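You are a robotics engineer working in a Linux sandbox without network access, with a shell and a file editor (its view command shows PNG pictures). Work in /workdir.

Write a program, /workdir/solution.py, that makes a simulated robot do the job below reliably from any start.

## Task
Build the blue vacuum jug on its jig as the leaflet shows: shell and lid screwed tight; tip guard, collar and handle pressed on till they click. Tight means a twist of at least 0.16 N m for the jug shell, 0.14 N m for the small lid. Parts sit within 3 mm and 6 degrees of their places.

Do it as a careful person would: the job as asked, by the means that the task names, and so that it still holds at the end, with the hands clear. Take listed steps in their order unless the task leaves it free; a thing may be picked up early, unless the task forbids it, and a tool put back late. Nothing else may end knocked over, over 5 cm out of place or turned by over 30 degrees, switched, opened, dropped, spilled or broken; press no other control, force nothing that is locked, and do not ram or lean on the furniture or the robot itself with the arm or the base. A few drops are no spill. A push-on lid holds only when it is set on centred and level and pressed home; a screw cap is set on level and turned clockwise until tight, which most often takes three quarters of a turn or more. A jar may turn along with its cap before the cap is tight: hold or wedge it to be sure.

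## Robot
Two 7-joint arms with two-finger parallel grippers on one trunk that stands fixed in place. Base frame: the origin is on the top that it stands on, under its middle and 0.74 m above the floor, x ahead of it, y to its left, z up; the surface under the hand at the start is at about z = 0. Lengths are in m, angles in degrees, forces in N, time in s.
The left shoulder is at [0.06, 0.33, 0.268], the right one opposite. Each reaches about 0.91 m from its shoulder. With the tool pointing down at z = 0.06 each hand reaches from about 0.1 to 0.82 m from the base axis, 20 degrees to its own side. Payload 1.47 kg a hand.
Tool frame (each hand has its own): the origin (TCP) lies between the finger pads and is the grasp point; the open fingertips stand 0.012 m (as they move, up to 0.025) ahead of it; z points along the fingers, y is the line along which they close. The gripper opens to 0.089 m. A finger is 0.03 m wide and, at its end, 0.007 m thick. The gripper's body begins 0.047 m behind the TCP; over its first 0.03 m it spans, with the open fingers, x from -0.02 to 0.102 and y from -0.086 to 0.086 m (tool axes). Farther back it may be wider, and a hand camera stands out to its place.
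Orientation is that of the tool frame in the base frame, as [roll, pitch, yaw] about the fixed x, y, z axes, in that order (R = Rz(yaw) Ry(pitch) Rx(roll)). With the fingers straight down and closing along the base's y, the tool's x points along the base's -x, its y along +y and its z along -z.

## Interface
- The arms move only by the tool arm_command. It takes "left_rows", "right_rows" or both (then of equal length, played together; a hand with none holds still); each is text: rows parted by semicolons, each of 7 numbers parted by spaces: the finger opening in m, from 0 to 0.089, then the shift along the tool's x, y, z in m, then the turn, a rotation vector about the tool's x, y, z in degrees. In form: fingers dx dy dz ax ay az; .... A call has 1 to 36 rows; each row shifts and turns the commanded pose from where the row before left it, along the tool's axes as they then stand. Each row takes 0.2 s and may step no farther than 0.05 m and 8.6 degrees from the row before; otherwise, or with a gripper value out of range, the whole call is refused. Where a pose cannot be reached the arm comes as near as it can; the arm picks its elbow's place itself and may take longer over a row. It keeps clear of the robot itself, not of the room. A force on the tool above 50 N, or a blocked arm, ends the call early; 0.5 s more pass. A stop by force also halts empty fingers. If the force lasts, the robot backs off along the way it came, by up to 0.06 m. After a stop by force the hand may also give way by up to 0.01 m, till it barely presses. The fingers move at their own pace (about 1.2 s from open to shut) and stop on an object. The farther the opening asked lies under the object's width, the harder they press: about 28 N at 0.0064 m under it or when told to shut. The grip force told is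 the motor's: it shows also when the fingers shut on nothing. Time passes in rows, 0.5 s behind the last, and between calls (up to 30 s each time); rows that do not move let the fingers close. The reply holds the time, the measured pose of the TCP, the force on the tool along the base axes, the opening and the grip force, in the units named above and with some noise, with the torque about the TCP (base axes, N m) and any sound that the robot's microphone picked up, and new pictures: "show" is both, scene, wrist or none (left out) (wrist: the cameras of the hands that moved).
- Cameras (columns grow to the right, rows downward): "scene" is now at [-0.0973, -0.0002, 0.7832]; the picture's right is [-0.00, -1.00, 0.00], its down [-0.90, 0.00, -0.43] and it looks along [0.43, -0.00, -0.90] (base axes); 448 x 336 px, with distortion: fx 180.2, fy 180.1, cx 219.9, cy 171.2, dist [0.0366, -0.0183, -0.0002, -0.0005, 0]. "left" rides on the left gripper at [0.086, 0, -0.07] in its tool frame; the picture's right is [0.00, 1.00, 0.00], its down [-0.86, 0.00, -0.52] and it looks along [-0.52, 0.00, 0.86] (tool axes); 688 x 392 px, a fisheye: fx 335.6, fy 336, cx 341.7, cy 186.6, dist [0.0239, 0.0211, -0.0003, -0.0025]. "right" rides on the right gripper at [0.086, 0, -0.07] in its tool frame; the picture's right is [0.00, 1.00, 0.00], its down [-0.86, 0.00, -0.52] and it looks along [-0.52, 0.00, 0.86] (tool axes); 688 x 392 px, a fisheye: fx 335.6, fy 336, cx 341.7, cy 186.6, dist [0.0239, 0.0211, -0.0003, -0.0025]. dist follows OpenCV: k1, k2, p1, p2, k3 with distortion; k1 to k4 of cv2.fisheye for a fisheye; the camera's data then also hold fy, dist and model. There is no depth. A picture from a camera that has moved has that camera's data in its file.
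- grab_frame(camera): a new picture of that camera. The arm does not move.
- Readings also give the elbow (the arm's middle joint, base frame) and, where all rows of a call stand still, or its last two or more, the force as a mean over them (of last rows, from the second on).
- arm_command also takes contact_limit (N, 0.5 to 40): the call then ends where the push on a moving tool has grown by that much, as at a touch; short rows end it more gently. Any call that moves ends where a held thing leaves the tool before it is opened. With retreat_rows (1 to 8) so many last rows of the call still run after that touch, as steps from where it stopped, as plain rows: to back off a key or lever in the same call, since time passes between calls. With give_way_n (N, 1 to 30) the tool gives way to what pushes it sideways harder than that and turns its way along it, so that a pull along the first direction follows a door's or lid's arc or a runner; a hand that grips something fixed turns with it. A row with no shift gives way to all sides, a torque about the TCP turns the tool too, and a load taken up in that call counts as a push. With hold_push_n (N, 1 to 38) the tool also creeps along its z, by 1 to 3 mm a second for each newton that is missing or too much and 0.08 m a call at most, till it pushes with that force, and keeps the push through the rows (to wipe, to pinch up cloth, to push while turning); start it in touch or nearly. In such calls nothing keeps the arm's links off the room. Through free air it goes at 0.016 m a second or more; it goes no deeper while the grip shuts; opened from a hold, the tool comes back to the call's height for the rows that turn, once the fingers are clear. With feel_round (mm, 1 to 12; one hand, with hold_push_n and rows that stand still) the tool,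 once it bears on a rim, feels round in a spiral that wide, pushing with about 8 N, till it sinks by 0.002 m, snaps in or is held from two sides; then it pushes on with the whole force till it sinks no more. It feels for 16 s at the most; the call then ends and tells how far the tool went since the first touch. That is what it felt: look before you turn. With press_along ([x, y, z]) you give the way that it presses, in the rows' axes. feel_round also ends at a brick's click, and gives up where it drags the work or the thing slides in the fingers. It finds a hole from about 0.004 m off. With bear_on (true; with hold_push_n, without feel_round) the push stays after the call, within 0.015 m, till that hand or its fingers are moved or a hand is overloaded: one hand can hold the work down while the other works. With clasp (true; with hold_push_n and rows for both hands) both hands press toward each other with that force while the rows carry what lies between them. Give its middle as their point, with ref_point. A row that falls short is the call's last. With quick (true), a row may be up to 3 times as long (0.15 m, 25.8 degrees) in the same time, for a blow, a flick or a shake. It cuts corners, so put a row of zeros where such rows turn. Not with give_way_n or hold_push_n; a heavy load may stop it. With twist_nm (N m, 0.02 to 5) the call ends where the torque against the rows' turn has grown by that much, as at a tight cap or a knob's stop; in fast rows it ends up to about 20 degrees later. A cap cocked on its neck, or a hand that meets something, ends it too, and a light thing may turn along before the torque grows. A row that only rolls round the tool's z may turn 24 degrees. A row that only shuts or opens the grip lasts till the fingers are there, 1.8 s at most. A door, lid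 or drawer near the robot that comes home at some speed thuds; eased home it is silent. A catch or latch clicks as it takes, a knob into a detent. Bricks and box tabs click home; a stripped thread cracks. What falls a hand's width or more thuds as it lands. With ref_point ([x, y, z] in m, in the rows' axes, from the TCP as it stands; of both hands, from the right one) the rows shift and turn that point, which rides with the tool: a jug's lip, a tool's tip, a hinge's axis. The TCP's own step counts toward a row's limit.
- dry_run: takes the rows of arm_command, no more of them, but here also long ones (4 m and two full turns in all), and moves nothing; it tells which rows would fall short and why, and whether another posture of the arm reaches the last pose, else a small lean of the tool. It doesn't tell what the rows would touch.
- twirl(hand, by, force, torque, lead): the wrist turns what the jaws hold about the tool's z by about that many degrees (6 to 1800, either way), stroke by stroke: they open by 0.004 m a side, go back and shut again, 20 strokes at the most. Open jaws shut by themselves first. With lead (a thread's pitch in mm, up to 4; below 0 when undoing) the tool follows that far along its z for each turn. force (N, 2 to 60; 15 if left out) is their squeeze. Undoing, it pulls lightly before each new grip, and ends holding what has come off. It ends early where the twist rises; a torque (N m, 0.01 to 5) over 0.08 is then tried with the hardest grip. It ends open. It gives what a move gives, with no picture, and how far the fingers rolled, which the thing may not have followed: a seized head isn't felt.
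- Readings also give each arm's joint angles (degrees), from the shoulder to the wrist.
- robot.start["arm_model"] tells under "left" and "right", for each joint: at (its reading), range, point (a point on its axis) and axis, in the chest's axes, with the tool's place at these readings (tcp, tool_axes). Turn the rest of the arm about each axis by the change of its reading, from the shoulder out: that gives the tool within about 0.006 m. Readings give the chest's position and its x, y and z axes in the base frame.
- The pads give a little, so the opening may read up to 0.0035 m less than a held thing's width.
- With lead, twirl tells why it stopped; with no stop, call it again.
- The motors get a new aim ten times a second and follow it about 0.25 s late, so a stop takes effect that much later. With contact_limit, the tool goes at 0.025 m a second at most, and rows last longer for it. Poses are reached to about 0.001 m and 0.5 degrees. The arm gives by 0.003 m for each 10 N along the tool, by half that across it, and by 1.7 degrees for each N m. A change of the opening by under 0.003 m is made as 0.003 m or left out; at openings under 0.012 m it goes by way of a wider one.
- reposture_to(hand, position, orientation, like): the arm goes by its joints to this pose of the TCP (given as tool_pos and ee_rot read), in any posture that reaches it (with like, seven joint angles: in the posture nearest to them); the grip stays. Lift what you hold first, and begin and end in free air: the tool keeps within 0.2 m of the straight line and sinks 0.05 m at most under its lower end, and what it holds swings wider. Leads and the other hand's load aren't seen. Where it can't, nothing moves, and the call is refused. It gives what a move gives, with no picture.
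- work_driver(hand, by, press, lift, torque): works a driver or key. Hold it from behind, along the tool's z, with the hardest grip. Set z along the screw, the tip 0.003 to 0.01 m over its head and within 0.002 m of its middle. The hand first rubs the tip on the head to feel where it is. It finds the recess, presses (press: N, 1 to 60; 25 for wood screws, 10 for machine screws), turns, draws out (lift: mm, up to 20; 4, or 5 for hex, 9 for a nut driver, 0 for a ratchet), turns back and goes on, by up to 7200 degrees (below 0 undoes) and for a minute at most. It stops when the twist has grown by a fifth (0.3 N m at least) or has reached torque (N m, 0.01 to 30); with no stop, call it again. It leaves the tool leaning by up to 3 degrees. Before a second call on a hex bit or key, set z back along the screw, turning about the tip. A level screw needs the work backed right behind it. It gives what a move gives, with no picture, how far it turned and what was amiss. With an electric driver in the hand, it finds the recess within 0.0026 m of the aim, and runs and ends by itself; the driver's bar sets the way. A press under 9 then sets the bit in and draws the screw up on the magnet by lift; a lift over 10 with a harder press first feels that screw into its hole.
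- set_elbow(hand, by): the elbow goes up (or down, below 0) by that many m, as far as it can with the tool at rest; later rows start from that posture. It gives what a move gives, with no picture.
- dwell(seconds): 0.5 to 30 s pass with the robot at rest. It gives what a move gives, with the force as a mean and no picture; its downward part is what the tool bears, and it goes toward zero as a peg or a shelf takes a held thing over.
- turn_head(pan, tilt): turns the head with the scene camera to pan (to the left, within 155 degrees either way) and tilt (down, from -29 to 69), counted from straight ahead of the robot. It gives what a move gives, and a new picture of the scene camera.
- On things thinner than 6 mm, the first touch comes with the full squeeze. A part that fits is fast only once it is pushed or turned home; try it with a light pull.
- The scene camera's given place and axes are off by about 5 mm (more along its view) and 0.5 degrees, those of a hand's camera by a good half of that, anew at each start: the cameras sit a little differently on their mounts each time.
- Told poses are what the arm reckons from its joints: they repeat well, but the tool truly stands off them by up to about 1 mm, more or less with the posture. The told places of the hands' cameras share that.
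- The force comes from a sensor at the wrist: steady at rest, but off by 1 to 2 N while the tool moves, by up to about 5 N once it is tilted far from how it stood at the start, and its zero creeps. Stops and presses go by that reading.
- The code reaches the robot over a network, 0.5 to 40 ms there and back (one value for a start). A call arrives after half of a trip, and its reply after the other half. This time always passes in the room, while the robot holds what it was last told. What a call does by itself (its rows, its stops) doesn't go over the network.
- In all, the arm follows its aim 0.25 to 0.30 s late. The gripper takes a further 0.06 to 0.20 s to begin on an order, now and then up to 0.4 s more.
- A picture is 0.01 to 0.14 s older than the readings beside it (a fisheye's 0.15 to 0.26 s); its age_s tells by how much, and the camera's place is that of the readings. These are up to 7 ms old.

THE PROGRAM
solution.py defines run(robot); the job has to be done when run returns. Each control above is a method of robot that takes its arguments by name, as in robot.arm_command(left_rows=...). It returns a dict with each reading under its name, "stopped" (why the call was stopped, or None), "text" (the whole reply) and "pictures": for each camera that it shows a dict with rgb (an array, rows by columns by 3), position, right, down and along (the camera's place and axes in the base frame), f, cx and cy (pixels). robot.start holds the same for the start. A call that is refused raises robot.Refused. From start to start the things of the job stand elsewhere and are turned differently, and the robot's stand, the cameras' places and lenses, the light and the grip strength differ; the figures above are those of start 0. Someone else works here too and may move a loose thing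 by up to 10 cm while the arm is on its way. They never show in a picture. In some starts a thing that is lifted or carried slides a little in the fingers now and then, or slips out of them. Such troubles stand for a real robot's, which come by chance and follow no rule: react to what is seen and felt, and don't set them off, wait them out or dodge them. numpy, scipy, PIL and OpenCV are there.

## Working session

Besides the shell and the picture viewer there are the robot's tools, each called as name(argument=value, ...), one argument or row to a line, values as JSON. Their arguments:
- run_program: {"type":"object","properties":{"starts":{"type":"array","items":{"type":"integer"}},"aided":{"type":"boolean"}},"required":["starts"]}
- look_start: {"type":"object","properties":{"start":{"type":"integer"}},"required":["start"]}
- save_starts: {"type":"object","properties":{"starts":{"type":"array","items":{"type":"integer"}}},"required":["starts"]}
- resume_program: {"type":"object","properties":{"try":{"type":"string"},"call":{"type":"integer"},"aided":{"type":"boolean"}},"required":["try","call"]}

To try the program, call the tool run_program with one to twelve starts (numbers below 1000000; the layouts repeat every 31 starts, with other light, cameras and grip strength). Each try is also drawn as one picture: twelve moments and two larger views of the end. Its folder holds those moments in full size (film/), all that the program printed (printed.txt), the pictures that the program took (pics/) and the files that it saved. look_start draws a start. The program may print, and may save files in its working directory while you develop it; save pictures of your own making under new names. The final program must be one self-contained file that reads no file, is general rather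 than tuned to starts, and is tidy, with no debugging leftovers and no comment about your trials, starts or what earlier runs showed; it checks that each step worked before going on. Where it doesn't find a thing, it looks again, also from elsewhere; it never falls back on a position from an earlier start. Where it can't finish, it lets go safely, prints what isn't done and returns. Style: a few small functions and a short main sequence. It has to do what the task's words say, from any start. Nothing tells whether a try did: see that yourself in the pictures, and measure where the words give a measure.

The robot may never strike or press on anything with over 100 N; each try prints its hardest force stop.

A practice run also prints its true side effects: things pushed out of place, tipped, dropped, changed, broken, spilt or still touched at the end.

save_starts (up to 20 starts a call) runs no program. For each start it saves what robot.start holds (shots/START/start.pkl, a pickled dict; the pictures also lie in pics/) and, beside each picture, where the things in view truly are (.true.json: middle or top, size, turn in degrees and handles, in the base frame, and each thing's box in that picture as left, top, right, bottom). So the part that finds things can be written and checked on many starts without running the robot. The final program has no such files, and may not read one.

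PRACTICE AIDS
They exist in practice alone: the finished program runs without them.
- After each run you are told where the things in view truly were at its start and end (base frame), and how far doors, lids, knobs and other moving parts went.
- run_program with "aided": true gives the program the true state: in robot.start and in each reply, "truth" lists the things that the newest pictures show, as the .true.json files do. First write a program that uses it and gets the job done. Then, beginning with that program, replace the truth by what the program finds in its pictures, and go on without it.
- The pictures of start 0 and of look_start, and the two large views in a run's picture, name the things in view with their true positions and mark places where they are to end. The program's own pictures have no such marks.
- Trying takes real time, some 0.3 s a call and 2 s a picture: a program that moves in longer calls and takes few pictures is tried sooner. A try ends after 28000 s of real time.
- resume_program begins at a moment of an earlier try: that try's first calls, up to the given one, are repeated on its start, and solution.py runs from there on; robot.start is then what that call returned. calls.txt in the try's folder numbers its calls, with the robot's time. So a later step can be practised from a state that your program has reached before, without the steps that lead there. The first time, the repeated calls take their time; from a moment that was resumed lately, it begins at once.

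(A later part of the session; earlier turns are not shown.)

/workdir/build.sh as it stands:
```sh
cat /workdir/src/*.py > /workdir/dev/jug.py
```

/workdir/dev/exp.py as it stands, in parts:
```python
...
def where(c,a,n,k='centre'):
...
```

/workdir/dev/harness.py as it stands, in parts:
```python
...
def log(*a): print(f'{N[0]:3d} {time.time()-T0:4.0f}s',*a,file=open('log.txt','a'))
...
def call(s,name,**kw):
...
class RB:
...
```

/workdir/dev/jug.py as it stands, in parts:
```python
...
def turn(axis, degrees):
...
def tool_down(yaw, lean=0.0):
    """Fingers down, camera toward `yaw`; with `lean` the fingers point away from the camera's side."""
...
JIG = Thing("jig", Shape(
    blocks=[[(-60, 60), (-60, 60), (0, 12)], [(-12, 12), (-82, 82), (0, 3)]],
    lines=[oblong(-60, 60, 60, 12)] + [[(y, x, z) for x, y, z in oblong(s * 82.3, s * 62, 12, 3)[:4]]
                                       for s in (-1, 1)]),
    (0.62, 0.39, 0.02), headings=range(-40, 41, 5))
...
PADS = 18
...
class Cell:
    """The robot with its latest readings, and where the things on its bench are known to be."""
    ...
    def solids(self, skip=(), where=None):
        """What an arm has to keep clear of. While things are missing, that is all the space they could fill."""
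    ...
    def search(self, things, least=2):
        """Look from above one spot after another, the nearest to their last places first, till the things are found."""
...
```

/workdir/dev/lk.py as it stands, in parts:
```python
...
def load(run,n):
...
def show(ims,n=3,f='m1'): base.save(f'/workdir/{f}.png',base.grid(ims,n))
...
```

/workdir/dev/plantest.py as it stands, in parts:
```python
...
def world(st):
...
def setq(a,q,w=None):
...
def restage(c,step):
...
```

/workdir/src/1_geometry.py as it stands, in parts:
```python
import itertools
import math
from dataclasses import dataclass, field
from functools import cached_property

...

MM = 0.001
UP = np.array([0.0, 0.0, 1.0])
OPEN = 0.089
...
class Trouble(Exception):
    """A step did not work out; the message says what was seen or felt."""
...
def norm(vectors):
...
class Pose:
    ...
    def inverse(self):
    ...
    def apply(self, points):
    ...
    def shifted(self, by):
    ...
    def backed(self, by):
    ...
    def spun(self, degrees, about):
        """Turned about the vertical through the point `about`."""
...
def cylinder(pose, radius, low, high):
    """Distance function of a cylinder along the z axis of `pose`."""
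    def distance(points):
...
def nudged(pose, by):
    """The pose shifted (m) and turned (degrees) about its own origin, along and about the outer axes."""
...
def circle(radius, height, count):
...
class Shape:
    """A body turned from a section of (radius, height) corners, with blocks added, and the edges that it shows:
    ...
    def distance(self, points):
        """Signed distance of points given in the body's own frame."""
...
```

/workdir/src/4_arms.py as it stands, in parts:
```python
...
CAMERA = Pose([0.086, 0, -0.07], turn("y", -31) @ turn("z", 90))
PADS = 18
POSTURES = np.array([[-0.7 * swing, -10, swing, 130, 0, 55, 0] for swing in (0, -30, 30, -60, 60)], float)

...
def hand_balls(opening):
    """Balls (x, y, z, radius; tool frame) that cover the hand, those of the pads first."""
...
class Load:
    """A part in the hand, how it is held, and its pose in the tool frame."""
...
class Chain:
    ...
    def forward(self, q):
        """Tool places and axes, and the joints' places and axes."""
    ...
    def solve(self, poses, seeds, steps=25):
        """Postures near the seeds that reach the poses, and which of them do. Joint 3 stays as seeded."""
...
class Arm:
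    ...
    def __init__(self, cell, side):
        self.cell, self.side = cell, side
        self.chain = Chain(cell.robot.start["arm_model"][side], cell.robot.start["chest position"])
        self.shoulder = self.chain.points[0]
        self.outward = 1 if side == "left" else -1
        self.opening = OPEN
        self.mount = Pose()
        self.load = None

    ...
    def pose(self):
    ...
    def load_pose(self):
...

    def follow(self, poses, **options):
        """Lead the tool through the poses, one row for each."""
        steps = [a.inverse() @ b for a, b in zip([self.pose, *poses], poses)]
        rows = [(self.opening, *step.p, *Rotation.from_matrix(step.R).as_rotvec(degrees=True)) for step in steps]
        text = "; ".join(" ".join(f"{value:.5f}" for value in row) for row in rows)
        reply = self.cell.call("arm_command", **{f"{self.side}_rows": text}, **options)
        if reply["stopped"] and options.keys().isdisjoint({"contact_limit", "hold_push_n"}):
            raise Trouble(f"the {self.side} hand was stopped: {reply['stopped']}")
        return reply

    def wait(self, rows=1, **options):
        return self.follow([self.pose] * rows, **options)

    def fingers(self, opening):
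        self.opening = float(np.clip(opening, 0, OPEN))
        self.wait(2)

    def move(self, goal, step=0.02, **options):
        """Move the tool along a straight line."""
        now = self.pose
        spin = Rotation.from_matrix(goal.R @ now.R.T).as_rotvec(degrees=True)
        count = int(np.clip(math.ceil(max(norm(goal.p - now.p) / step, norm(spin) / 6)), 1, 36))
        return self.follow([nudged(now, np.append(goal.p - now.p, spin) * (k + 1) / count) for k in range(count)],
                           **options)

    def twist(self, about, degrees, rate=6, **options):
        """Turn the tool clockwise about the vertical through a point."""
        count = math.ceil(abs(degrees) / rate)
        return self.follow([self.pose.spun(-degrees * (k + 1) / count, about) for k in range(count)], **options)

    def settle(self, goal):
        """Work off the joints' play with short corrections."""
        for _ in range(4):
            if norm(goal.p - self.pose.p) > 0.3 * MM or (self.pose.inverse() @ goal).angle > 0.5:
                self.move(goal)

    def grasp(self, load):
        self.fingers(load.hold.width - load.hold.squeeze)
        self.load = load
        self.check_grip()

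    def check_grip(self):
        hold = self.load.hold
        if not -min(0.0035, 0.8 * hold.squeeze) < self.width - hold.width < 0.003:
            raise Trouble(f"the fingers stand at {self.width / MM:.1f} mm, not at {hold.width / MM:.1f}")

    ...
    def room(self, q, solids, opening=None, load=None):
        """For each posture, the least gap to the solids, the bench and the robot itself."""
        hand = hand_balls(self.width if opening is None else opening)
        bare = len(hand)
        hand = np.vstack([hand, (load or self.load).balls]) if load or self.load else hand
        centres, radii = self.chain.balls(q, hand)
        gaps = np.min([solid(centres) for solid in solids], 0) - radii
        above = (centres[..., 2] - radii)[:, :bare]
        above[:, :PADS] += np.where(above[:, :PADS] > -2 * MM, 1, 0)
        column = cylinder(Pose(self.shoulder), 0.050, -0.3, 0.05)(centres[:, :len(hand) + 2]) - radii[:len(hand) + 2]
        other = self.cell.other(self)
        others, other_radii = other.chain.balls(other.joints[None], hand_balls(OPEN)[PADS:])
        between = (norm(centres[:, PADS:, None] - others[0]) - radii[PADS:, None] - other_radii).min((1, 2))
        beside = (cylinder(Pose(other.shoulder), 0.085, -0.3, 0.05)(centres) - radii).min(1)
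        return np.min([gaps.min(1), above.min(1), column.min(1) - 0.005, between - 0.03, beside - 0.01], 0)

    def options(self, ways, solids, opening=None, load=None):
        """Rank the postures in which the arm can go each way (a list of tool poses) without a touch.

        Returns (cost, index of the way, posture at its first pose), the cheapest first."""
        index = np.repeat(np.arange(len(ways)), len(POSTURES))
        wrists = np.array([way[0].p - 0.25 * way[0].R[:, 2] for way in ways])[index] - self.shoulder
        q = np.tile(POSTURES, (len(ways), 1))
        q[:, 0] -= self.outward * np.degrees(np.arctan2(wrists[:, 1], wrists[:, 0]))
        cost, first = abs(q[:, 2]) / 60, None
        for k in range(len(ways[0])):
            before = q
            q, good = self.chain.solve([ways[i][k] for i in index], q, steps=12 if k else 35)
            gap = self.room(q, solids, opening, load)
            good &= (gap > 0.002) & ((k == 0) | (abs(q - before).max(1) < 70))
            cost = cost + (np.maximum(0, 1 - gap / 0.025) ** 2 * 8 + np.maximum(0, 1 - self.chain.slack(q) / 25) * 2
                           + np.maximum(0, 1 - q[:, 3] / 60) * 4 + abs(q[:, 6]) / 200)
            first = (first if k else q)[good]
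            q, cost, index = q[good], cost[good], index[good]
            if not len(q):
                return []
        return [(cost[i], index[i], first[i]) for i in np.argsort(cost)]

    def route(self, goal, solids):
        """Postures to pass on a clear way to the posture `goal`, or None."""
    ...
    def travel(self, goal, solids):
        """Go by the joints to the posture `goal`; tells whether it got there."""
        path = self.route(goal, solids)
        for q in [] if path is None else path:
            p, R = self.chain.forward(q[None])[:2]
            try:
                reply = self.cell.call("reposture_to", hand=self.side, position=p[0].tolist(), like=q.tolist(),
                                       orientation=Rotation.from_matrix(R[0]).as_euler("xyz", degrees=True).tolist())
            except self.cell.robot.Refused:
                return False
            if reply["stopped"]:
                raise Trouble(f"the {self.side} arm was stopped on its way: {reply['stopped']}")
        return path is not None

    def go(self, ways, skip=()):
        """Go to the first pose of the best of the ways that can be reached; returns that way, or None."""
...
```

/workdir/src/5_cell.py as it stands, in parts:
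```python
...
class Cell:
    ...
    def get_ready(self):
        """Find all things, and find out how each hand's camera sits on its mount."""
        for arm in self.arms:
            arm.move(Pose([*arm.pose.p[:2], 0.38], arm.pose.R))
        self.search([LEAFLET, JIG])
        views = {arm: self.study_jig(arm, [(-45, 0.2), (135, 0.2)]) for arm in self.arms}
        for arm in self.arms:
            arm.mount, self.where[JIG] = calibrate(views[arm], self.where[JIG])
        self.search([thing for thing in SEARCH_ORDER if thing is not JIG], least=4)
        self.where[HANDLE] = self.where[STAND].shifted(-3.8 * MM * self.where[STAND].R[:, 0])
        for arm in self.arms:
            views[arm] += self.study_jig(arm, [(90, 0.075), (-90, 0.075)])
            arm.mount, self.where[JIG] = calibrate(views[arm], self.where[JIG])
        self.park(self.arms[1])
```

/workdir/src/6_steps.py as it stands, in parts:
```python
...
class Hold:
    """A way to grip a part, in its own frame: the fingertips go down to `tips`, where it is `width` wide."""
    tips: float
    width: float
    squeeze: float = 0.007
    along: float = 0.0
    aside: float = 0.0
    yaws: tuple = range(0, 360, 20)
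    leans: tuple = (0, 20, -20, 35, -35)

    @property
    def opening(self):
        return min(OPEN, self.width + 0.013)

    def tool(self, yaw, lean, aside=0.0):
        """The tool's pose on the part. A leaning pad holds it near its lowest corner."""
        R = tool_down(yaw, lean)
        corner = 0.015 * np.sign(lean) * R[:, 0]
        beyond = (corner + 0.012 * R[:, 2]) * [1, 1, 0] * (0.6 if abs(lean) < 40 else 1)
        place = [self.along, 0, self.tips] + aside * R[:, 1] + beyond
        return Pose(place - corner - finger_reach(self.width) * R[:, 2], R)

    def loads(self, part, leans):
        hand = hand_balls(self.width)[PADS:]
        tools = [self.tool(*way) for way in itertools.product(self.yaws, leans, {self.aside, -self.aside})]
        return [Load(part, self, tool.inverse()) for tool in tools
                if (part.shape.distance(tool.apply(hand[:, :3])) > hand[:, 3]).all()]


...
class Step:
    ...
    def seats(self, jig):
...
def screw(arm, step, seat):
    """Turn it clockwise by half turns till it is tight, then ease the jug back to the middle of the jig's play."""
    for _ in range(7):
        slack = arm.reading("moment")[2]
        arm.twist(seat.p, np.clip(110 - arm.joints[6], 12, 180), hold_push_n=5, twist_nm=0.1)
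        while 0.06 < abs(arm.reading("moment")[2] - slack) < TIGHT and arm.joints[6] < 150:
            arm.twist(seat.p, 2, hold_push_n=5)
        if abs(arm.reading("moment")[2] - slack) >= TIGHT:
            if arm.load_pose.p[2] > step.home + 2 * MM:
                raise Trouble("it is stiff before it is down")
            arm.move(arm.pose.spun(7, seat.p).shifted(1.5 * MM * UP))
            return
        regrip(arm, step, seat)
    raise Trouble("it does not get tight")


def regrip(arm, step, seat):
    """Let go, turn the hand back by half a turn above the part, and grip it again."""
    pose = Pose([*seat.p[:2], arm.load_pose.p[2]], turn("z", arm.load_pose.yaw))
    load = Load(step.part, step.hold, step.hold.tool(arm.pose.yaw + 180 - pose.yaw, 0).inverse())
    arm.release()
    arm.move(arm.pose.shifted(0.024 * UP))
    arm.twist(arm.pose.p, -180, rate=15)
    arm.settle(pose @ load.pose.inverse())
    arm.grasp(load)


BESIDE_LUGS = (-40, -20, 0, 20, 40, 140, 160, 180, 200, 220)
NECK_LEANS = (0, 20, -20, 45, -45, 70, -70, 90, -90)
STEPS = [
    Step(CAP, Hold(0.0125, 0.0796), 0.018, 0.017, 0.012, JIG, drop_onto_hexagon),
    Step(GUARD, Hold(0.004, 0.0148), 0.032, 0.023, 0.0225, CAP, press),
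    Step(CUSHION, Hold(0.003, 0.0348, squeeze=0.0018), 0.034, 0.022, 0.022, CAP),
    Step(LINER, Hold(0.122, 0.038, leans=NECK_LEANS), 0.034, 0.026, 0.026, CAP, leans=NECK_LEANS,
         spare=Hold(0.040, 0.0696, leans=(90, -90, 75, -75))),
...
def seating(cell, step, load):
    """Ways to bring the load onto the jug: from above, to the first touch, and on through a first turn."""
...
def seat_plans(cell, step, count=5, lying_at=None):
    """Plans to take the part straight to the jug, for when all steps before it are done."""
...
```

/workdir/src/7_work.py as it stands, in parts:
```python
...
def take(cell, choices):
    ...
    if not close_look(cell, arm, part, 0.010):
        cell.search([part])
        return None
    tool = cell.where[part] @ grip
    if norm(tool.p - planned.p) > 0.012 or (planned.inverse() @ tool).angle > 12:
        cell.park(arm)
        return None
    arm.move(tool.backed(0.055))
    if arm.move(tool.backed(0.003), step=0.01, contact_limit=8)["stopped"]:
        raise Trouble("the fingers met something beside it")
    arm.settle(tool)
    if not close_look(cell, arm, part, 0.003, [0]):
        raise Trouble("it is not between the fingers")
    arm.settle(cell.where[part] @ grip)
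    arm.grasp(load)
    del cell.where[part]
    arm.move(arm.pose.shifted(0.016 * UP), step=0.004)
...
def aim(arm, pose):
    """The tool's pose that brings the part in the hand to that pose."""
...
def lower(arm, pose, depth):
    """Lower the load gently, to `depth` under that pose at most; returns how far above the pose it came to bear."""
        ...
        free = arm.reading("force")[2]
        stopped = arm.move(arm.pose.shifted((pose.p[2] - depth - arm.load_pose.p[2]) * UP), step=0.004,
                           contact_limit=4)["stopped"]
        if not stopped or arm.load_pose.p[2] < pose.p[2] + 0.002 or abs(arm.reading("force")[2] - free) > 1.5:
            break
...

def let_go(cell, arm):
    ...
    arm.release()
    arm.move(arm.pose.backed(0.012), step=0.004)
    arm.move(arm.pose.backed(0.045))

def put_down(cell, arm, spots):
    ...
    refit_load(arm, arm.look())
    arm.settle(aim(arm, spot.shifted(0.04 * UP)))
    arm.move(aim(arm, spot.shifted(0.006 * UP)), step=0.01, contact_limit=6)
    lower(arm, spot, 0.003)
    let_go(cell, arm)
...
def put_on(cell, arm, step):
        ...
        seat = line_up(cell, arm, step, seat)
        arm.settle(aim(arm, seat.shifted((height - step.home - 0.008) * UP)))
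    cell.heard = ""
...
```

```bash
cd /workdir && python - <<'E'
import re
def sub(f,a,b,n=1):
    s=open(f).read(); assert a in s,(f,a); open(f,'w').write(s.replace(a,b) if n==0 else s.replace(a,b,n))
f='src/4_arms.py'
s=open(f).read()
i=s.index('    def follow(self'); j=s.index('    def check_grip')
s=s[:i]+'''    def follow(self, poses, **options):
        """Lead the tool through the poses, one row for each. Rows count from the commanded pose, `aimed`."""
        steps = [a.inverse() @ b for a, b in zip([self.aimed, *poses], poses)]
        rows = [(self.opening, *step.p, *Rotation.from_matrix(step.R).as_rotvec(degrees=True)) for step in steps]
        text = "; ".join(" ".join(f"{value:.6f}" for value in row) for row in rows)
        reply = self.cell.call("arm_command", **{f"{self.side}_rows": text}, **options)
        way, self.aimed = poses[-1].p - self.aimed.p, poses[-1]
        if "on the row's line" in reply["text"]:
            self.aimed = self.aimed.shifted(way * (way @ (self.pose.p - self.aimed.p)) / max(way @ way, 1e-12))
        elif "hold_push_n" in options and not reply["stopped"]:
            self.aimed = Pose(self.pose.p, self.aimed.R)
        elif reply["stopped"] or norm(self.pose.p - self.aimed.p) > 0.005:
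            self.aimed = self.pose
            if "torque grew" not in reply["text"]:
                raise Trouble(f"the {self.side} hand was stopped: {reply['stopped'] or 'it fell short'}")
        return reply

    def wait(self, rows=1, **options):
        return self.follow([self.aimed] * rows, **options)

    def fingers(self, opening):
        self.opening = float(np.clip(opening, 0, OPEN))
        self.wait(2)

    def move(self, goal, step=0.02, **options):
        """Move the tool along a straight line; tells whether a touch ended the move."""
        now = self.aimed
        by = np.append(goal.p - now.p, Rotation.from_matrix(goal.R @ now.R.T).as_rotvec(degrees=True))
        count = int(np.clip(math.ceil(max(norm(by[:3]) / step, norm(by[3:]) / 6)), 1, 36))
        return bool(self.follow([nudged(now, by * (k + 1) / count) for k in range(count)], **options)["stopped"])

    def rise(self, height, step=0.02, **options):
        return self.move(self.aimed.shifted(height * UP), step, **options)

    def twist(self, about, degrees, rate=6, **options):
        """Turn the tool clockwise about the vertical through a point."""
        count = math.ceil(abs(degrees) / rate)
        self.follow([self.aimed.spun(-degrees * (k + 1) / count, about) for k in range(count)], **options)

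    def settle(self, goal, point=(0, 0, 0)):
        """Move to the goal, and correct what the arm's sag and coarse steps leave over at a point of the tool frame."""
        self.move(goal)
        miss = goal.apply(point) - self.pose.apply(point)
        if abs(miss).max() > 0.65 * MM:
            self.move(goal.shifted(miss * (abs(miss) > 0.65 * MM)))

    def grasp(self, load, pose):
        """Shut the fingers on a part that lies at `pose`; they centre it between them."""
        self.fingers(load.hold.width - load.hold.squeeze)
        beside = self.pose.inverse().apply((pose @ load.pose.inverse()).p) * [1, 0, 1]
        self.load = Load(load.part, load.hold, load.pose.shifted(beside))
        self.check_grip()

'''+s[j:]
s=s.replace('''        self.opening = OPEN
        self.mount''','''        self.opening = OPEN
        self.aimed = self.pose
        self.mount''')
s=s.replace('''        column = cylinder(Pose(self.shoulder), 0.050, -0.3, 0.05)(centres[:, :len(hand) + 2]) - radii[:len(hand) + 2]
''','''        column = np.min([cylinder(Pose(self.shoulder), radius, -0.3, top)(centres[:, :len(hand) + 2])
                         for radius, top in ((0.080, -0.165), (0.058, 0.05))], 0) - radii[:len(hand) + 2]
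''').replace('column.min(1) - 0.005','column.min(1)')
s=s.replace('''            p, R = self.chain.forward(q[None])[:2]
            try:
                reply = self.cell.call("reposture_to", hand=self.side, position=p[0].tolist(), like=q.tolist(),
                                       orientation=Rotation.from_matrix(R[0]).as_euler("xyz", degrees=True).tolist())
            except self.cell.robot.Refused:
                return False
''','''            pose = Pose(*(part[0] for part in self.chain.forward(q[None])[:2]))
            try:
                reply = self.cell.call("reposture_to", hand=self.side, position=pose.p.tolist(), like=q.tolist(),
                                       orientation=Rotation.from_matrix(pose.R).as_euler("xyz", degrees=True).tolist())
            except self.cell.robot.Refused:
                return False
            self.aimed = self.pose if reply["stopped"] else pose
''')
open(f,'w').write(s)
sub('src/1_geometry.py','import math\n','import math\nimport warnings\n')
sub('src/1_geometry.py','MM = 0.001\n','warnings.filterwarnings("ignore", "Gimbal lock")\n\nMM = 0.001\n')
sub('src/5_cell.py','arm.move(Pose([*arm.pose.p[:2], 0.38], arm.pose.R))','arm.rise(0.38 - arm.pose.p[2])')
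f='src/6_steps.py'
sub(f,'arm.move(arm.pose.spun(7, seat.p).shifted(1.5 * MM * UP))','arm.move(arm.aimed.spun(7, seat.p).shifted(1.5 * MM * UP))')
sub(f,'''    arm.move(arm.pose.shifted(0.024 * UP))
    arm.twist(arm.pose.p, -180, rate=15)
    arm.settle(pose @ load.pose.inverse())
    arm.grasp(load)''','''    arm.rise(0.024)
    arm.twist(arm.aimed.p, -180, rate=15)
    arm.settle(pose @ load.pose.inverse())
    arm.grasp(load, pose)''')
f='src/7_work.py'
sub(f,'step=0.01, contact_limit=8)["stopped"]:','step=0.01, contact_limit=8):')
sub(f,'''    arm.grasp(load)
    del cell.where[part]
    arm.move(arm.pose.shifted(0.016 * UP), step=0.004)
    arm.move(arm.pose.shifted(0.044 * UP), step=0.011)
''','''    arm.grasp(load, cell.where.pop(part))
    arm.rise(0.016, step=0.004)
    arm.rise(0.044, step=0.011)
''')
sub(f,'''        stopped = arm.move(arm.pose.shifted((pose.p[2] - depth - arm.load_pose.p[2]) * UP), step=0.004,
                           contact_limit=4)["stopped"]
''','''        stopped = arm.rise(pose.p[2] - depth - arm.load_pose.p[2], step=0.004, contact_limit=4)
''')
sub(f,'''    arm.move(arm.pose.backed(0.012), step=0.004)
    arm.move(arm.pose.backed(0.045))''','''    arm.move(arm.aimed.backed(0.012), step=0.004)
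    arm.move(arm.aimed.backed(0.045))''')
sub(f,'arm.settle(aim(arm, spot.shifted(0.04 * UP)))','arm.settle(aim(arm, spot.shifted(0.04 * UP)), arm.load.pose.p)')
sub(f,'''    arm.move(aim(arm, spot.shifted(0.006 * UP)), step=0.01, contact_limit=6)
''','''    arm.rise(-0.034, step=0.01, contact_limit=6)
''')
sub(f,'arm.settle(aim(arm, seat.shifted((height - step.home - 0.008) * UP)))','arm.settle(aim(arm, seat.shifted((height - step.home - 0.008) * UP)), arm.load.pose.p)')
E
sh build.sh; cat > solution.py <<'E'
import sys; sys.path.insert(0,'/workdir/dev')
import harness
def run(robot): harness.go(robot)
E
cp solution.py dev/wrapper.py
cat > dev/lg.sh <<'E'
#!/bin/sh
# usage: lg.sh run [from-step-pattern]  -> non-call lines of the log
f=$(ls -d /workdir/runs/$1*|head -1)/log.txt
grep -v "^ *[0-9]* *[0-9]*s  *\. " $f | grep -v "s find \|^    \|^  File\|calibrate" | cut -c1-${2:-200}
E
chmod +x dev/lg.sh
cd dev; (python plantest.py "range(0,31,2)" > /tmp/p0.txt 2>&1 & python plantest.py "range(1,31,2)" > /tmp/p1.txt 2>&1; wait); cat /tmp/p0.txt /tmp/p1.txt | sort -n
```

```text
0: [shell>l90][base cap>l35]lllrlllrrrr  15 s
1: [shell>r90L][trim ring>l35]r[shell>r90]llllrllllr  19 s
2: [cushion>l35][shell>l70][lid>r35][base cap>l35]lllllrlrrlr  28 s
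3: [shell>r90][base cap>l35]lrl(l45)lrrrrlr  14 s
4: [tip guard>l35][cushion>l20]lll(l20)lrrlrll  17 s
5: [cushion>l35][shell>l90]llrl[noroute] FAIL gasket 1 llllll  28 s
6: [cushion>r20][shell>l90]lrr(l45)llrlrll  17 s
7: [cushion>None][shell>l70]l[cushion>None]l[cushion>None] FAIL cushion 0 llrrrllr  17 s
8: [cushion>None][shell>l70]r[cushion>l35]rllrllrrrr  17 s
9: [shell>r70][collar>r35][base cap>l35]lrrlrrlrrll  19 s
10: [shell>l90][strainer>l35][base cap>r20]rlllllrrlll  26 s
11: [shell>r90][collar>r35]rrr(l20)lrlrrrr  18 s
12: [shell>l90L]r[shell>l70]llrlrrrllr  16 s
13: [shell>r90][lid>r35][base cap>l35]rllllrllrrr  21 s
14: [cushion>l35][shell>l70][lid>r35]lrlllrrrlrr  18 s
15: [shell>r90][base cap>l35]llr(l45)lrrlrlr  17 s
16: [shell>r70][base cap>l35]rllllrrlrrr  19 s
17: [cushion>l35][shell>r90][base cap>l35]lllllrrllll  17 s
18: [shell>l90][strainer>l0]lrrlllrrllr  14 s
19: [shell>r90]lll(l45)lrlrrll  14 s
20: [shell>r90]lrl(l20)rrlllrr  13 s
21: [shell>l70][trim ring>r35]rlrlllrrllr  24 s
22: [shell>l90L]l[shell>l90]rl(l20)lrllrrr  17 s
23: [shell>l90L]r[shell>l90]llllllrlll  15 s
24: [cushion>l35][shell>l90][base cap>l35]rrllllrlrlr  17 s
25: [shell>l70][strainer>r35]lll(l45)lrlrrrr  14 s
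26: [cushion>l35][strainer>r35]rrllllrrrrl  15 s
27: [shell>r70]rrrllllrrlr  15 s
28: [shell>l90]rllrllrlrlr  16 s
29: [cushion>l35][shell>l90]rrllrlrrrll  14 s
30: [liner>r90L][shell>r90][strainer>r35]llr(r45)lrrlrlr  18 s
```

```bash
cd /workdir && cat > solution.py <<'E'
import sys,re; sys.path.insert(0,'/workdir/dev')
import harness, pickle
from jug import *
def run(robot):
    S=pickle.load(open('/workdir/runs/037_start101/state_42.pkl','rb'))
    c=Cell(harness.RB(robot,S)); a=c.arms[0]; a.opening=0.048
    a.move(a.pose.backed(0.03)); a.move(Pose([0.28,0.33,0.2],a.pose.R)); out=[]; rng=np.random.default_rng(1)
    for op in (0.02,0.048,0.088):
     a.fingers(op)
     for k in range(70):
        az=rng.uniform(-70,40); lean=rng.choice([20,35,45]); yaw=rng.uniform(-80,80); z=rng.choice([0.025,0.045,0.07,0.13])
        if k%4==0: lean,yaw=-lean,yaw+180
        d=turn('z',az)[:,0]; R=tool_down(az+yaw,lean)
        poses=[Pose(np.array([0.06,0.33,z])+r*d,R) for r in np.arange(0.18,0.05,-0.003)][:36]
        steps=[x.inverse()@y for x,y in zip([a.aimed,*poses],poses)]
        r=robot.dry_run(left_rows='; '.join(' '.join(f'{v:.6f}' for v in (op,*s.p,*Rotation.from_matrix(s.R).as_rotvec(degrees=True))) for s in steps))
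        m=re.search(r'\(row (\d+): ([^;]*);',r['text'])
        if m: out.append((op,az,lean,yaw,z,poses[int(m.group(1))-1],int(m.group(1)),m.group(2)))
    pickle.dump(out,open('/workdir/dev/probe.pkl','wb')); print(len(out))
E
```

```text
(no output)
```

resume_program(
  try="037_start101",
  call=46,
)

```text
start 101: the program ran to its end; ended at 144 s after 215 calls; force stops 0; side effects: none; picture: runs/041_start101/film.png
truly, at the start (base frame, m): small base cap middle [0.369, -0.106, 0.01], turned 72.0 degrees; rubber cushion middle [0.162, 0.303, 0.006], turned -57.0 degrees; glass liner middle [0.485, 0.311, 0.068], turned -117.0 degrees; neck gasket middle [0.402, 0.184, 0.006], turned -55.0 degrees; trim ring middle [0.245, -0.168, 0.002], turned -58.0 degrees; short strainer middle [0.189, -0.011, 0.021], turned 99.0 degrees; tip guard middle [0.323, 0.163, 0.006], turned -1.0 degrees; jug shell middle [0.204, 0.224, 0.043], turned 94.0 degrees; spout collar middle [0.273, -0.297, 0.018], turned -71.0 degrees; jug handle middle [0.415, -0.251, 0.064], turned 90.0 degrees; small lid middle [0.496, -0.39, 0.016], turned 126.0 degrees; leaflet middle [0.566, 0.015, 0.133], turned -89.0 degrees
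truly, at the end (base frame, m): small base cap middle [0.369, -0.106, 0.01], turned 72.0 degrees; rubber cushion middle [0.162, 0.303, 0.006], turned -57.0 degrees; glass liner middle [0.485, 0.311, 0.068], turned -117.0 degrees; neck gasket middle [0.402, 0.184, 0.006], turned -55.0 degrees; trim ring middle [0.245, -0.168, 0.002], turned -58.0 degrees; short strainer middle [0.189, -0.011, 0.021], turned 99.0 degrees; tip guard middle [0.323, 0.163, 0.006], turned -1.0 degrees; jug shell middle [0.204, 0.224, 0.043], turned 94.0 degrees; spout collar middle [0.273, -0.297, 0.018], turned -71.0 degrees; jug handle middle [0.415, -0.251, 0.064], turned 90.0 degrees; small lid middle [0.496, -0.39, 0.016], turned 126.0 degrees; leaflet middle [0.566, 0.015, 0.133], turned -89.0 degrees
210
```

```bash
cd /workdir/dev && python - <<'E'
from lk import *
import collections
O=pickle.load(open('probe.pkl','rb')); print(collections.Counter(o[-1][:40] for o in O))
O=[o for o in O if 'body' in o[-1] and o[-2]>1]
rows=[]
for op,az,lean,yaw,z,P,k,why in O:
    h=hand_balls(op); X=P.apply(h[:,:3]); g=norm(X[:,:2]-[0.06,0.33])-h[:,3]
    i=g[:PADS].argmin(); fing=[18,19,24,25]; j=fing[g[fing].argmin()]; rest=[n for n in range(PADS,len(h)) if n not in fing]; m=rest[g[rest].argmin()]
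    rows.append((op,z,lean,round(yaw),round(az),round(norm(P.p[:2]-[.06,.33])*1000),'pad',round(g[i]*1000),round(X[i,2]*1000),'kn',j,round(g[j]*1000),round(X[j,2]*1000),'body',m,round(g[m]*1000),round(X[m,2]*1000)))
for r in sorted(rows,key=lambda r:(r[1],r[0],abs(r[3])))[::2]: print(*r)
E
```

```text
Counter({"the arm would meet the robot's body": 208, 'joint 4, 7 at its end (1 is at the shoul': 2})
0.02 0.025 45 -3 36 90 pad 64 18 kn 24 93 41 body 30 105 123
0.02 0.025 45 -16 -20 90 pad 61 18 kn 24 88 41 body 30 104 123
0.02 0.025 20 20 -13 99 pad 74 9 kn 18 87 46 body 30 69 131
0.02 0.025 35 -31 30 99 pad 70 14 kn 24 87 43 body 26 93 82
0.02 0.025 45 37 23 99 pad 69 18 kn 18 87 41 body 20 98 77
0.02 0.025 35 57 -49 102 pad 75 24 kn 18 78 43 body 20 76 82
0.02 0.025 45 75 -40 120 pad 95 26 kn 19 85 57 body 20 83 77
0.02 0.025 -20 232 21 114 pad 87 20 kn 25 86 67 body 32 67 130
0.048 0.025 35 22 -30 99 pad 68 16 kn 18 91 45 body 30 95 128
0.048 0.025 35 -49 -65 96 pad 58 16 kn 24 70 45 body 26 77 82
0.048 0.025 35 52 22 111 pad 73 16 kn 18 82 45 body 20 87 82
0.048 0.025 45 -65 21 114 pad 75 28 kn 24 78 42 body 26 87 77
0.048 0.025 35 -67 -65 108 pad 69 26 kn 24 69 45 body 26 73 82
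0.048 0.025 35 74 -67 129 pad 91 26 kn 19 81 64 body 20 87 82
0.048 0.025 -45 179 -48 84 pad 64 19 kn 18 93 42 body 32 54 144
0.048 0.025 -45 259 -60 165 pad 127 38 kn 25 113 58 body 27 123 77
0.088 0.025 35 -30 -68 87 pad 57 24 kn 24 82 53 body 30 82 128
0.088 0.025 20 -46 -22 117 pad 73 21 kn 24 83 57 body 26 84 86
0.088 0.025 20 53 -62 120 pad 72 32 kn 18 78 57 body 20 82 86
0.088 0.025 20 -68 -51 126 pad 71 32 kn 25 66 79 body 26 79 86
0.088 0.025 -35 184 -13 111 pad 101 24 kn 24 126 53 body 32 61 141
0.02 0.045 35 -4 -21 105 pad 80 34 kn 24 105 63 body 30 102 148
0.02 0.045 20 -12 34 102 pad 79 29 kn 24 93 66 body 30 72 151
0.02 0.045 35 -13 -69 93 pad 66 34 kn 24 89 63 body 30 90 148
0.02 0.045 20 -29 -52 99 pad 73 29 kn 24 83 66 body 30 69 151
0.02 0.045 35 40 -48 102 pad 73 34 kn 18 86 63 body 20 89 102
0.02 0.045 45 54 -5 108 pad 80 38 kn 18 87 61 body 20 92 97
0.02 0.045 20 71 -36 129 pad 103 53 kn 19 87 87 body 20 81 106
0.02 0.045 35 77 -39 126 pad 101 55 kn 19 86 82 body 20 82 102
0.02 0.045 -45 137 -49 108 pad 78 38 kn 18 93 61 body 32 80 164
0.048 0.045 20 7 -13 99 pad 79 31 kn 18 96 68 body 30 69 151
0.048 0.045 45 7 -46 102 pad 78 39 kn 18 107 62 body 30 117 143
0.048 0.045 35 12 -15 108 pad 82 36 kn 18 106 65 body 30 105 148
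0.048 0.045 35 -18 -48 99 pad 70 36 kn 24 94 65 body 30 95 148
0.048 0.045 45 -32 39 117 pad 81 39 kn 24 105 62 body 26 119 97
0.048 0.045 20 -38 -4 111 pad 77 31 kn 24 87 68 body 30 82 151
0.048 0.045 45 -59 9 120 pad 81 39 kn 24 88 62 body 26 98 97
0.048 0.045 35 -65 -57 108 pad 69 46 kn 24 70 65 body 26 74 102
0.048 0.045 35 -67 26 123 pad 84 46 kn 25 83 84 body 26 87 102
0.048 0.045 45 -74 -1 120 pad 82 48 kn 25 77 78 body 26 84 97
0.048 0.045 20 -77 27 138 pad 99 55 kn 25 81 89 body 26 87 106
0.048 0.045 -35 160 -51 102 pad 72 36 kn 18 96 65 body 32 54 161
0.048 0.045 -35 174 -46 102 pad 79 36 kn 18 105 65 body 32 52 161
0.048 0.045 -20 234 36 114 pad 77 42 kn 25 78 89 body 32 69 150
0.088 0.045 45 5 -41 90 pad 82 47 kn 18 110 69 body 30 105 143
0.088 0.045 20 -7 -59 84 pad 76 41 kn 24 93 77 body 30 54 151
0.088 0.045 20 -19 -46 87 pad 68 41 kn 24 85 77 body 30 57 151
0.088 0.045 45 30 20 108 pad 76 47 kn 18 104 69 body 20 112 97
0.088 0.045 35 45 -68 117 pad 73 44 kn 18 92 73 body 20 99 102
0.088 0.045 35 -47 -10 126 pad 81 44 kn 24 97 73 body 26 106 102
0.088 0.045 20 -58 -59 117 pad 66 52 kn 24 71 77 body 26 76 106
0.088 0.045 45 61 -11 132 pad 80 47 kn 18 91 69 body 20 107 97
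0.088 0.045 -45 141 -61 102 pad 63 47 kn 18 90 69 body 32 74 164
0.088 0.045 -35 167 5 111 pad 93 44 kn 18 118 73 body 32 62 161
0.088 0.045 -35 258 28 135 pad 79 54 kn 25 71 92 body 27 90 102
0.02 0.07 35 -7 -24 102 pad 76 59 kn 24 100 88 body 30 99 173
0.02 0.07 45 -19 -30 108 pad 78 63 kn 24 104 86 body 26 120 122
0.02 0.07 45 49 -46 102 pad 73 63 kn 18 84 86 body 20 91 122
0.02 0.07 20 50 25 108 pad 81 65 kn 19 82 112 body 20 73 131
0.02 0.07 45 -56 15 108 pad 80 63 kn 24 86 86 body 26 90 122
0.02 0.07 35 67 -67 102 pad 76 69 kn 19 72 107 body 20 67 127
0.02 0.07 35 -68 6 108 pad 82 69 kn 25 77 107 body 26 72 127
0.02 0.07 -35 161 -58 102 pad 74 59 kn 18 95 88 body 32 54 186
0.02 0.07 -20 187 36 138 pad 116 54 kn 24 131 91 body 32 59 175
0.048 0.07 35 9 -40 102 pad 78 61 kn 18 103 90 body 30 99 173
0.048 0.07 20 18 15 105 pad 79 56 kn 18 94 93 body 30 75 176
0.048 0.07 35 -54 4 120 pad 82 61 kn 24 89 90 body 26 94 127
0.048 0.07 20 -61 32 117 pad 79 67 kn 25 74 114 body 26 74 131
0.048 0.07 20 -75 2 126 pad 87 80 kn 25 71 114 body 26 76 131
0.048 0.07 -45 123 -53 114 pad 75 64 kn 18 84 87 body 32 87 189
0.048 0.07 -45 229 -40 117 pad 78 64 kn 24 93 87 body 32 89 189
0.088 0.07 45 6 -35 93 pad 83 72 kn 18 112 94 body 30 108 168
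0.088 0.07 45 -13 17 99 pad 83 72 kn 24 112 94 body 30 113 168
0.088 0.07 35 -21 -30 96 pad 73 69 kn 24 98 98 body 30 92 173
0.088 0.07 35 48 -40 123 pad 77 69 kn 18 93 98 body 20 102 127
0.088 0.07 20 54 -39 129 pad 80 77 kn 18 85 102 body 20 90 131
0.088 0.07 45 -59 -9 132 pad 81 72 kn 24 94 94 body 26 109 122
0.088 0.07 20 65 -29 132 pad 78 77 kn 19 75 124 body 20 86 131
0.088 0.07 -45 153 -24 105 pad 76 72 kn 18 104 94 body 32 76 189
0.088 0.07 -20 168 9 138 pad 119 66 kn 18 135 102 body 32 61 175
0.088 0.07 -35 229 8 126 pad 79 69 kn 24 95 98 body 32 87 186
0.02 0.13 45 6 -67 87 pad 60 123 kn 18 89 146 body 30 102 228
0.02 0.13 20 21 -3 96 pad 71 114 kn 18 84 151 body 30 66 236
0.02 0.13 35 -34 -16 96 pad 67 119 kn 24 83 148 body 26 89 187
0.02 0.13 35 -40 -38 93 pad 64 119 kn 24 77 148 body 26 82 187
0.02 0.13 -45 104 -30 93 pad 68 141 kn 19 61 162 body 21 59 182
0.02 0.13 -20 147 -14 120 pad 94 114 kn 18 102 151 body 32 55 235
0.02 0.13 -35 209 -54 135 pad 106 119 kn 24 123 148 body 32 89 246
0.02 0.13 -45 227 37 102 pad 73 123 kn 24 85 146 body 32 74 249
0.048 0.13 20 26 19 99 pad 70 116 kn 18 83 153 body 30 69 236
0.048 0.13 45 66 19 111 pad 72 133 kn 18 75 147 body 20 83 182
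0.048 0.13 20 74 -38 123 pad 84 140 kn 19 69 174 body 20 73 191
0.048 0.13 35 77 34 117 pad 79 142 kn 19 68 169 body 20 74 187
0.048 0.13 -45 156 1 99 pad 66 124 kn 18 93 147 body 32 70 249
0.048 0.13 -45 186 -62 87 pad 64 124 kn 24 93 147 body 32 57 249
0.088 0.13 35 -19 -22 75 pad 58 129 kn 24 83 158 body 30 72 233
0.088 0.13 20 -38 -38 93 pad 57 126 kn 24 71 162 body 30 64 236
0.088 0.13 45 42 9 114 pad 72 132 kn 18 97 154 body 20 108 182
0.088 0.13 35 -45 31 114 pad 71 129 kn 24 89 158 body 26 97 187
0.088 0.13 20 -55 -52 108 pad 59 126 kn 24 66 162 body 26 69 191
0.088 0.13 35 65 28 123 pad 70 129 kn 18 76 158 body 20 88 187
0.088 0.13 -35 100 -9 129 pad 73 139 kn 19 64 177 body 21 83 187
0.088 0.13 -20 203 -18 153 pad 124 126 kn 24 139 162 body 32 80 235
0.088 0.13 -20 250 25 126 pad 70 137 kn 25 64 184 body 27 78 191
```

```bash
cd /workdir/dev && python - <<'E'
from lk import *
O=pickle.load(open('probe.pkl','rb'))
O=[o for o in O if 'body' in o[-1] and o[-2]>1]
ims=[]
for z0,z1 in((0,0.03),(0.03,0.06),(0.06,0.09),(0.09,0.12),(0.12,0.16),(0.16,0.3)):
    im=np.full((440,440,3),255,np.uint8); s=1600
    for op,az,lean,yaw,z,P,k,why in O:
        h=hand_balls(op); X=P.apply(h[:,:3])
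        for x,r in zip(X,h[:,3]):
            if z0<=x[2]<z1: cv2.circle(im,(int(100+(x[0]-.06)*s),int(220-(x[1]-.33)*s)),int(r*s),(0,0,200),1)
    for r in (0.05,0.063,0.08): cv2.circle(im,(100,220),int(r*s),(255,0,0),1)
    cv2.putText(im,f'{z0}-{z1}',(5,20),0,.6,(0,0,0)); ims.append(im)
show(ims)
E
```

```text
(no output)
```

View /workdir/m1.png

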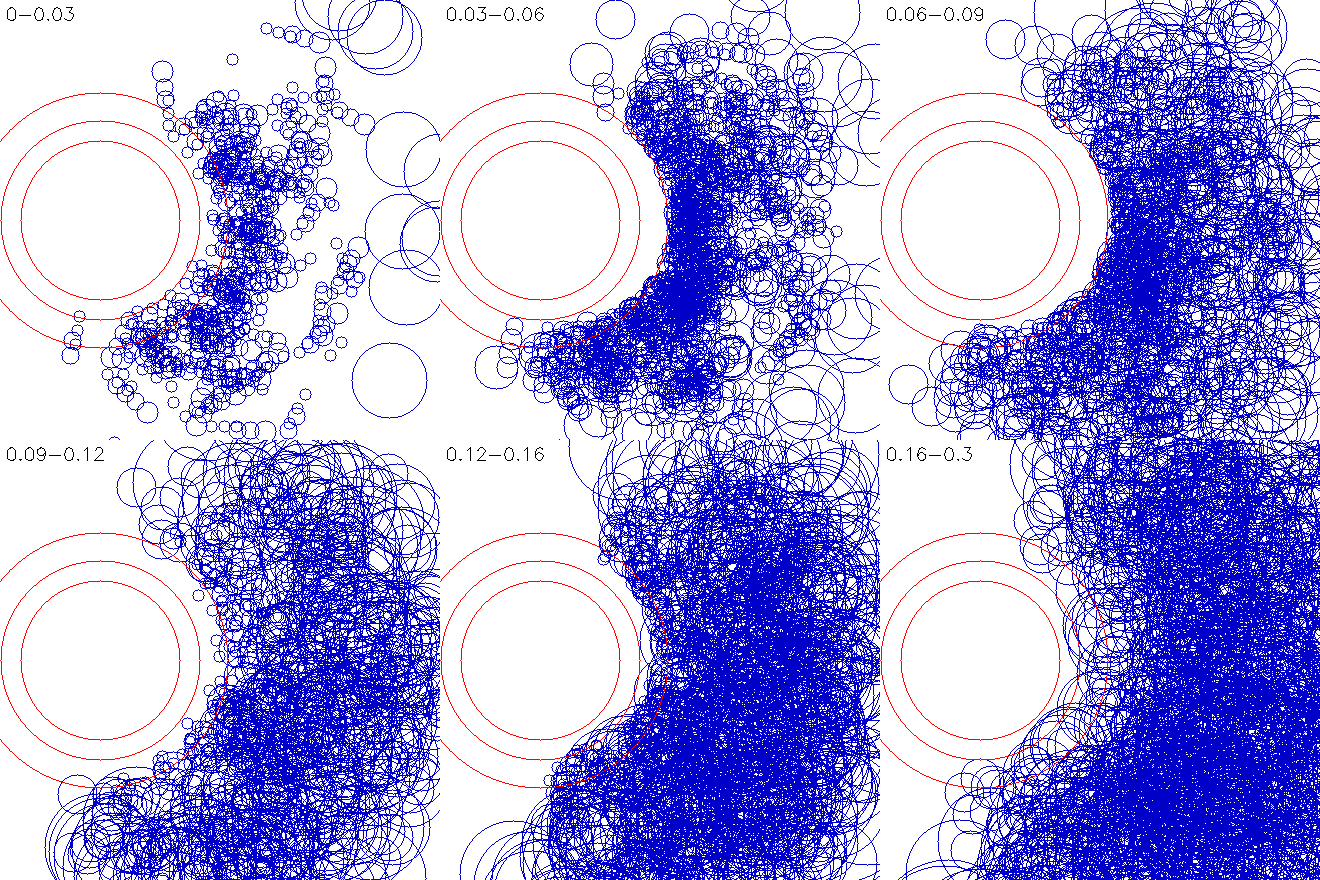

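```bash
cd /workdir && python - <<'E'
def sub(f,a,b,n=1):
    s=open(f).read(); assert a in s,(f,a); open(f,'w').write(s.replace(a,b) if n==0 else s.replace(a,b,n))
f='src/4_arms.py'
sub(f,'''        column = np.min([cylinder(Pose(self.shoulder), radius, -0.3, top)(centres[:, :len(hand) + 2])
                         for radius, top in ((0.080, -0.165), (0.058, 0.05))], 0) - radii[:len(hand) + 2]
''','''        column = COLUMN.distance(centres[:, :len(hand) + 2] - self.shoulder * [1, 1, 0]) - radii[:len(hand) + 2]
''')
sub(f,'PADS = 18\n','''COLUMN = Shape([(0, 0), (68, 0), (80, 35), (80, 100), (62, 135), (62, 320), (0, 320)], rims=[(62, 320)])
PADS = 18
''')
sub('src/6_steps.py','leans: tuple = (0, 20, -20, 35, -35)','leans: tuple = (0, 20, -20, 35, -35, -50)')
E
sh build.sh; cd dev; (python plantest.py "[7,8,3]" > /tmp/p0.txt 2>&1 &) ; python - <<'E'
from plantest import *
c=world(5); print({k.name:v.p.round(3).tolist() for k,v in c.where.items()})
restage(c,STEPS[2]); restage(c,STEPS[5])
for s in STEPS[:4]: c.where[s.part]=s.seats(c.where[JIG])[0]; c.built.append(s.part)
step=STEPS[4]; P=seat_plans(c,step); print(len(P))
for arm,load,q in P:
    print(arm.side,q.round(),load.pose.tilt)
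    grip=load.pose.inverse(); pose=c.where.pop(step.part); q1=arm.chain.solve([(pose@grip).shifted(0.06*UP)],[q])[0][0]; setq(arm,q1,load.hold.width); arm.load=load
    print(q1.round(),arm.room(q1[None],c.solids()))
    ways=seating(c,step,load)
    for cost,i,q2 in arm.options(ways,c.solids([JIG,*c.built]))[:4]:
        print(round(cost,1),q2.round(),arm.room(q2[None],c.solids()),arm.route(q2,c.solids()) is not None)
    shifts = [(x, y, z) for z in (0.05, 0.12, 0.22) for x, y in ((0, 0), (0.07, 0), (-0.07, 0), (0, 0.07), (0, -0.07))]
    t=(pose@grip).shifted(0.06*UP); v,g=arm.chain.solve([t.shifted(s) for s in shifts],[q1]*15,15); print(g,arm.room(v,c.solids()))
    c.where[step.part]=pose
E
sleep 20; cat /tmp/p0.txt
```

```text
{'jig': [0.28, 0.21, 0.0], 'cup': [0.405, 0.48, 0.0], 'handle stand': [0.415, -0.047, 0.0], 'leaflet': [0.487, 0.21, 0.0], 'base cap': [0.271, 0.355, 0.0], 'tip guard': [0.265, 0.471, 0.0], 'cushion': [0.179, 0.428, 0.0], 'liner': [0.333, 0.591, 0.0], 'gasket': [0.106, 0.45, 0.0], 'shell': [0.444, 0.218, 0.048], 'trim ring': [0.318, -0.178, 0.0], 'collar': [0.411, 0.069, 0.0], 'handle': [0.415, -0.051, 0.0], 'strainer': [0.15, -0.013, 0.0], 'lid': [0.324, -0.057, 0.0]}
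[cushion>l35][shell>l90]1
left [-136.  -66.   60.  169.   45.   88.  -32.] 159.99999999999997
[-135.  -77.   60.  172.   47.   97.  -35.] [0.02]
0.0 [ 26. -26.   0. 139.  -1.  87.  -4.] [0.0383] False
0.2 [ 19. -29.   0. 141.   6.  87.  17.] [0.0383] False
0.2 [ 33. -27.   0. 140.  -9.  85. -24.] [0.0383] False
0.4 [ 13. -36.   0. 147.  13.  84.  40.] [0.0383] False
[False False False  True False False False False False False False False False False False] [ 0.0166 -0.0064  0.0208  0.0166 -0.0572  0.0404 -0.0084  0.0297  0.0134  0.0011  0.0206  0.0156  0.0648  0.0248 -0.0001]
7: [cushion>l35][shell>l90][lid>r35]llllllrrllr  18 s
8: [cushion>None][shell>l70]r[cushion>l35]rllrllrr
```

```bash
cd /workdir && python - <<'E'
def sub(f,a,b,n=1):
    s=open(f).read(); assert a in s,(f,a); open(f,'w').write(s.replace(a,b) if n==0 else s.replace(a,b,n))
f='src/4_arms.py'
sub(f,'good &= (gap > 0.002) & ((k == 0)','good &= (gap > 0.002) & (q[:, 1] > -60) & ((k == 0)')
E
sh build.sh; cd dev; (python plantest.py "range(0,31,2)" > /tmp/p0.txt 2>&1 & python plantest.py "range(1,31,2)" > /tmp/p1.txt 2>&1; wait); cat /tmp/p0.txt /tmp/p1.txt | sort -n | grep -i "none\|fail\|norou\|^5:"; cp wrapper.py ../solution.py
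```

```text
5: [cushion>l35][gasket>l35][shell>l90][base cap>r35]rlrllllllll  27 s
8: [cushion>None][shell>l70][collar>r35]r[cushion>l35]rrlrllrrrr  23 s
```

run_program(
  starts=[101,106],
  aided=true,
)

```text
start 101: the program ran to its end; ended at 174 s after 73 calls; force stops 0; side effects: none; picture: runs/042_start101/film.png
truly, at the start (base frame, m): small base cap middle [0.369, -0.106, 0.01], turned 72.0 degrees; rubber cushion middle [0.162, 0.303, 0.006], turned -57.0 degrees; glass liner middle [0.485, 0.311, 0.068], turned -117.0 degrees; neck gasket middle [0.402, 0.184, 0.006], turned -55.0 degrees; trim ring middle [0.245, -0.168, 0.002], turned -58.0 degrees; short strainer middle [0.189, -0.011, 0.021], turned 99.0 degrees; tip guard middle [0.323, 0.163, 0.006], turned -1.0 degrees; jug shell middle [0.204, 0.224, 0.043], turned 94.0 degrees; spout collar middle [0.273, -0.297, 0.018], turned -71.0 degrees; jug handle middle [0.415, -0.251, 0.064], turned 90.0 degrees; small lid middle [0.496, -0.39, 0.016], turned 126.0 degrees; leaflet middle [0.566, 0.015, 0.133], turned -89.0 degrees
truly, at the end (base frame, m): small base cap middle [0.369, -0.106, 0.01], turned 72.0 degrees; rubber cushion middle [0.162, 0.303, 0.006], turned -57.0 degrees; glass liner middle [0.485, 0.311, 0.068], turned -117.0 degrees; neck gasket middle [0.402, 0.184, 0.006], turned -55.0 degrees; trim ring middle [0.245, -0.168, 0.002], turned -58.0 degrees; short strainer middle [0.189, -0.011, 0.021], turned 99.0 degrees; tip guard middle [0.323, 0.163, 0.006], turned -1.0 degrees; jug shell middle [0.379, -0.501, 0.068], turned 13.0 degrees; spout collar middle [0.273, -0.297, 0.018], turned -71.0 degrees; jug handle middle [0.415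, -0.251, 0.064], turned 90.0 degrees; small lid middle [0.496, -0.39, 0.016], turned 126.0 degrees; leaflet middle [0.566, 0.015, 0.133], turned -89.0 degrees
moving the shell to a free place
EXC Trouble('it is not between the fingers')

start 106: the program ran to its end; ended at 258 s after 128 calls; force stops 0; side effects: asm base is still touched; picture: runs/042_start106/film.png
truly, at the start (base frame, m): small base cap middle [0.219, 0.377, 0.01], turned -154.0 degrees; rubber cushion middle [0.374, -0.073, 0.006], turned 129.0 degrees; glass liner middle [0.405, 0.28, 0.072], turned -90.0 degrees; neck gasket middle [0.345, 0.382, 0.006], turned 75.0 degrees; trim ring middle [0.128, 0.052, 0.002], turned 159.0 degrees; short strainer middle [0.416, -0.374, 0.021], turned 96.0 degrees; tip guard middle [0.485, 0.292, 0.006], turned -15.0 degrees; jug shell middle [0.396, 0.129, 0.043], turned -13.0 degrees; spout collar middle [0.288, -0.137, 0.018], turned 1.0 degrees; jug handle middle [0.415, -0.251, 0.064], turned 90.0 degrees; small lid middle [0.229, -0.301, 0.016], turned 43.0 degrees; leaflet middle [0.584, 0.01, 0.133], turned -90.0 degrees
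truly, at the end (base frame, m): small base cap middle [0.28, 0.01, 0.022], turned 151.0 degrees; rubber cushion middle [0.374, -0.073, 0.006], turned 129.0 degrees; glass liner middle [0.405, 0.28, 0.072], turned -90.0 degrees; neck gasket middle [0.345, 0.382, 0.006], turned 75.0 degrees; trim ring middle [0.128, 0.052, 0.002], turned 159.0 degrees; short strainer middle [0.416, -0.374, 0.021], turned 96.0 degrees; tip guard middle [0.28, 0.01, 0.028], turned -96.0 degrees; jug shell middle [0.279, -0.46, 0.068], turned -78.0 degrees; spout collar middle [0.288, -0.137, 0.018], turned 1.0 degrees; jug handle middle [0.415, -0.251, 0.064], turned 90.0 degrees; small lid middle [0.229, -0.301, 0.016], turned 43.0 degrees; leaflet middle [0.584, 0.01, 0.133], turned -90.0 degrees
moving the shell to a free place
moving the base cap to a free place
EXC Trouble('the left hand was stopped: it fell short')
```

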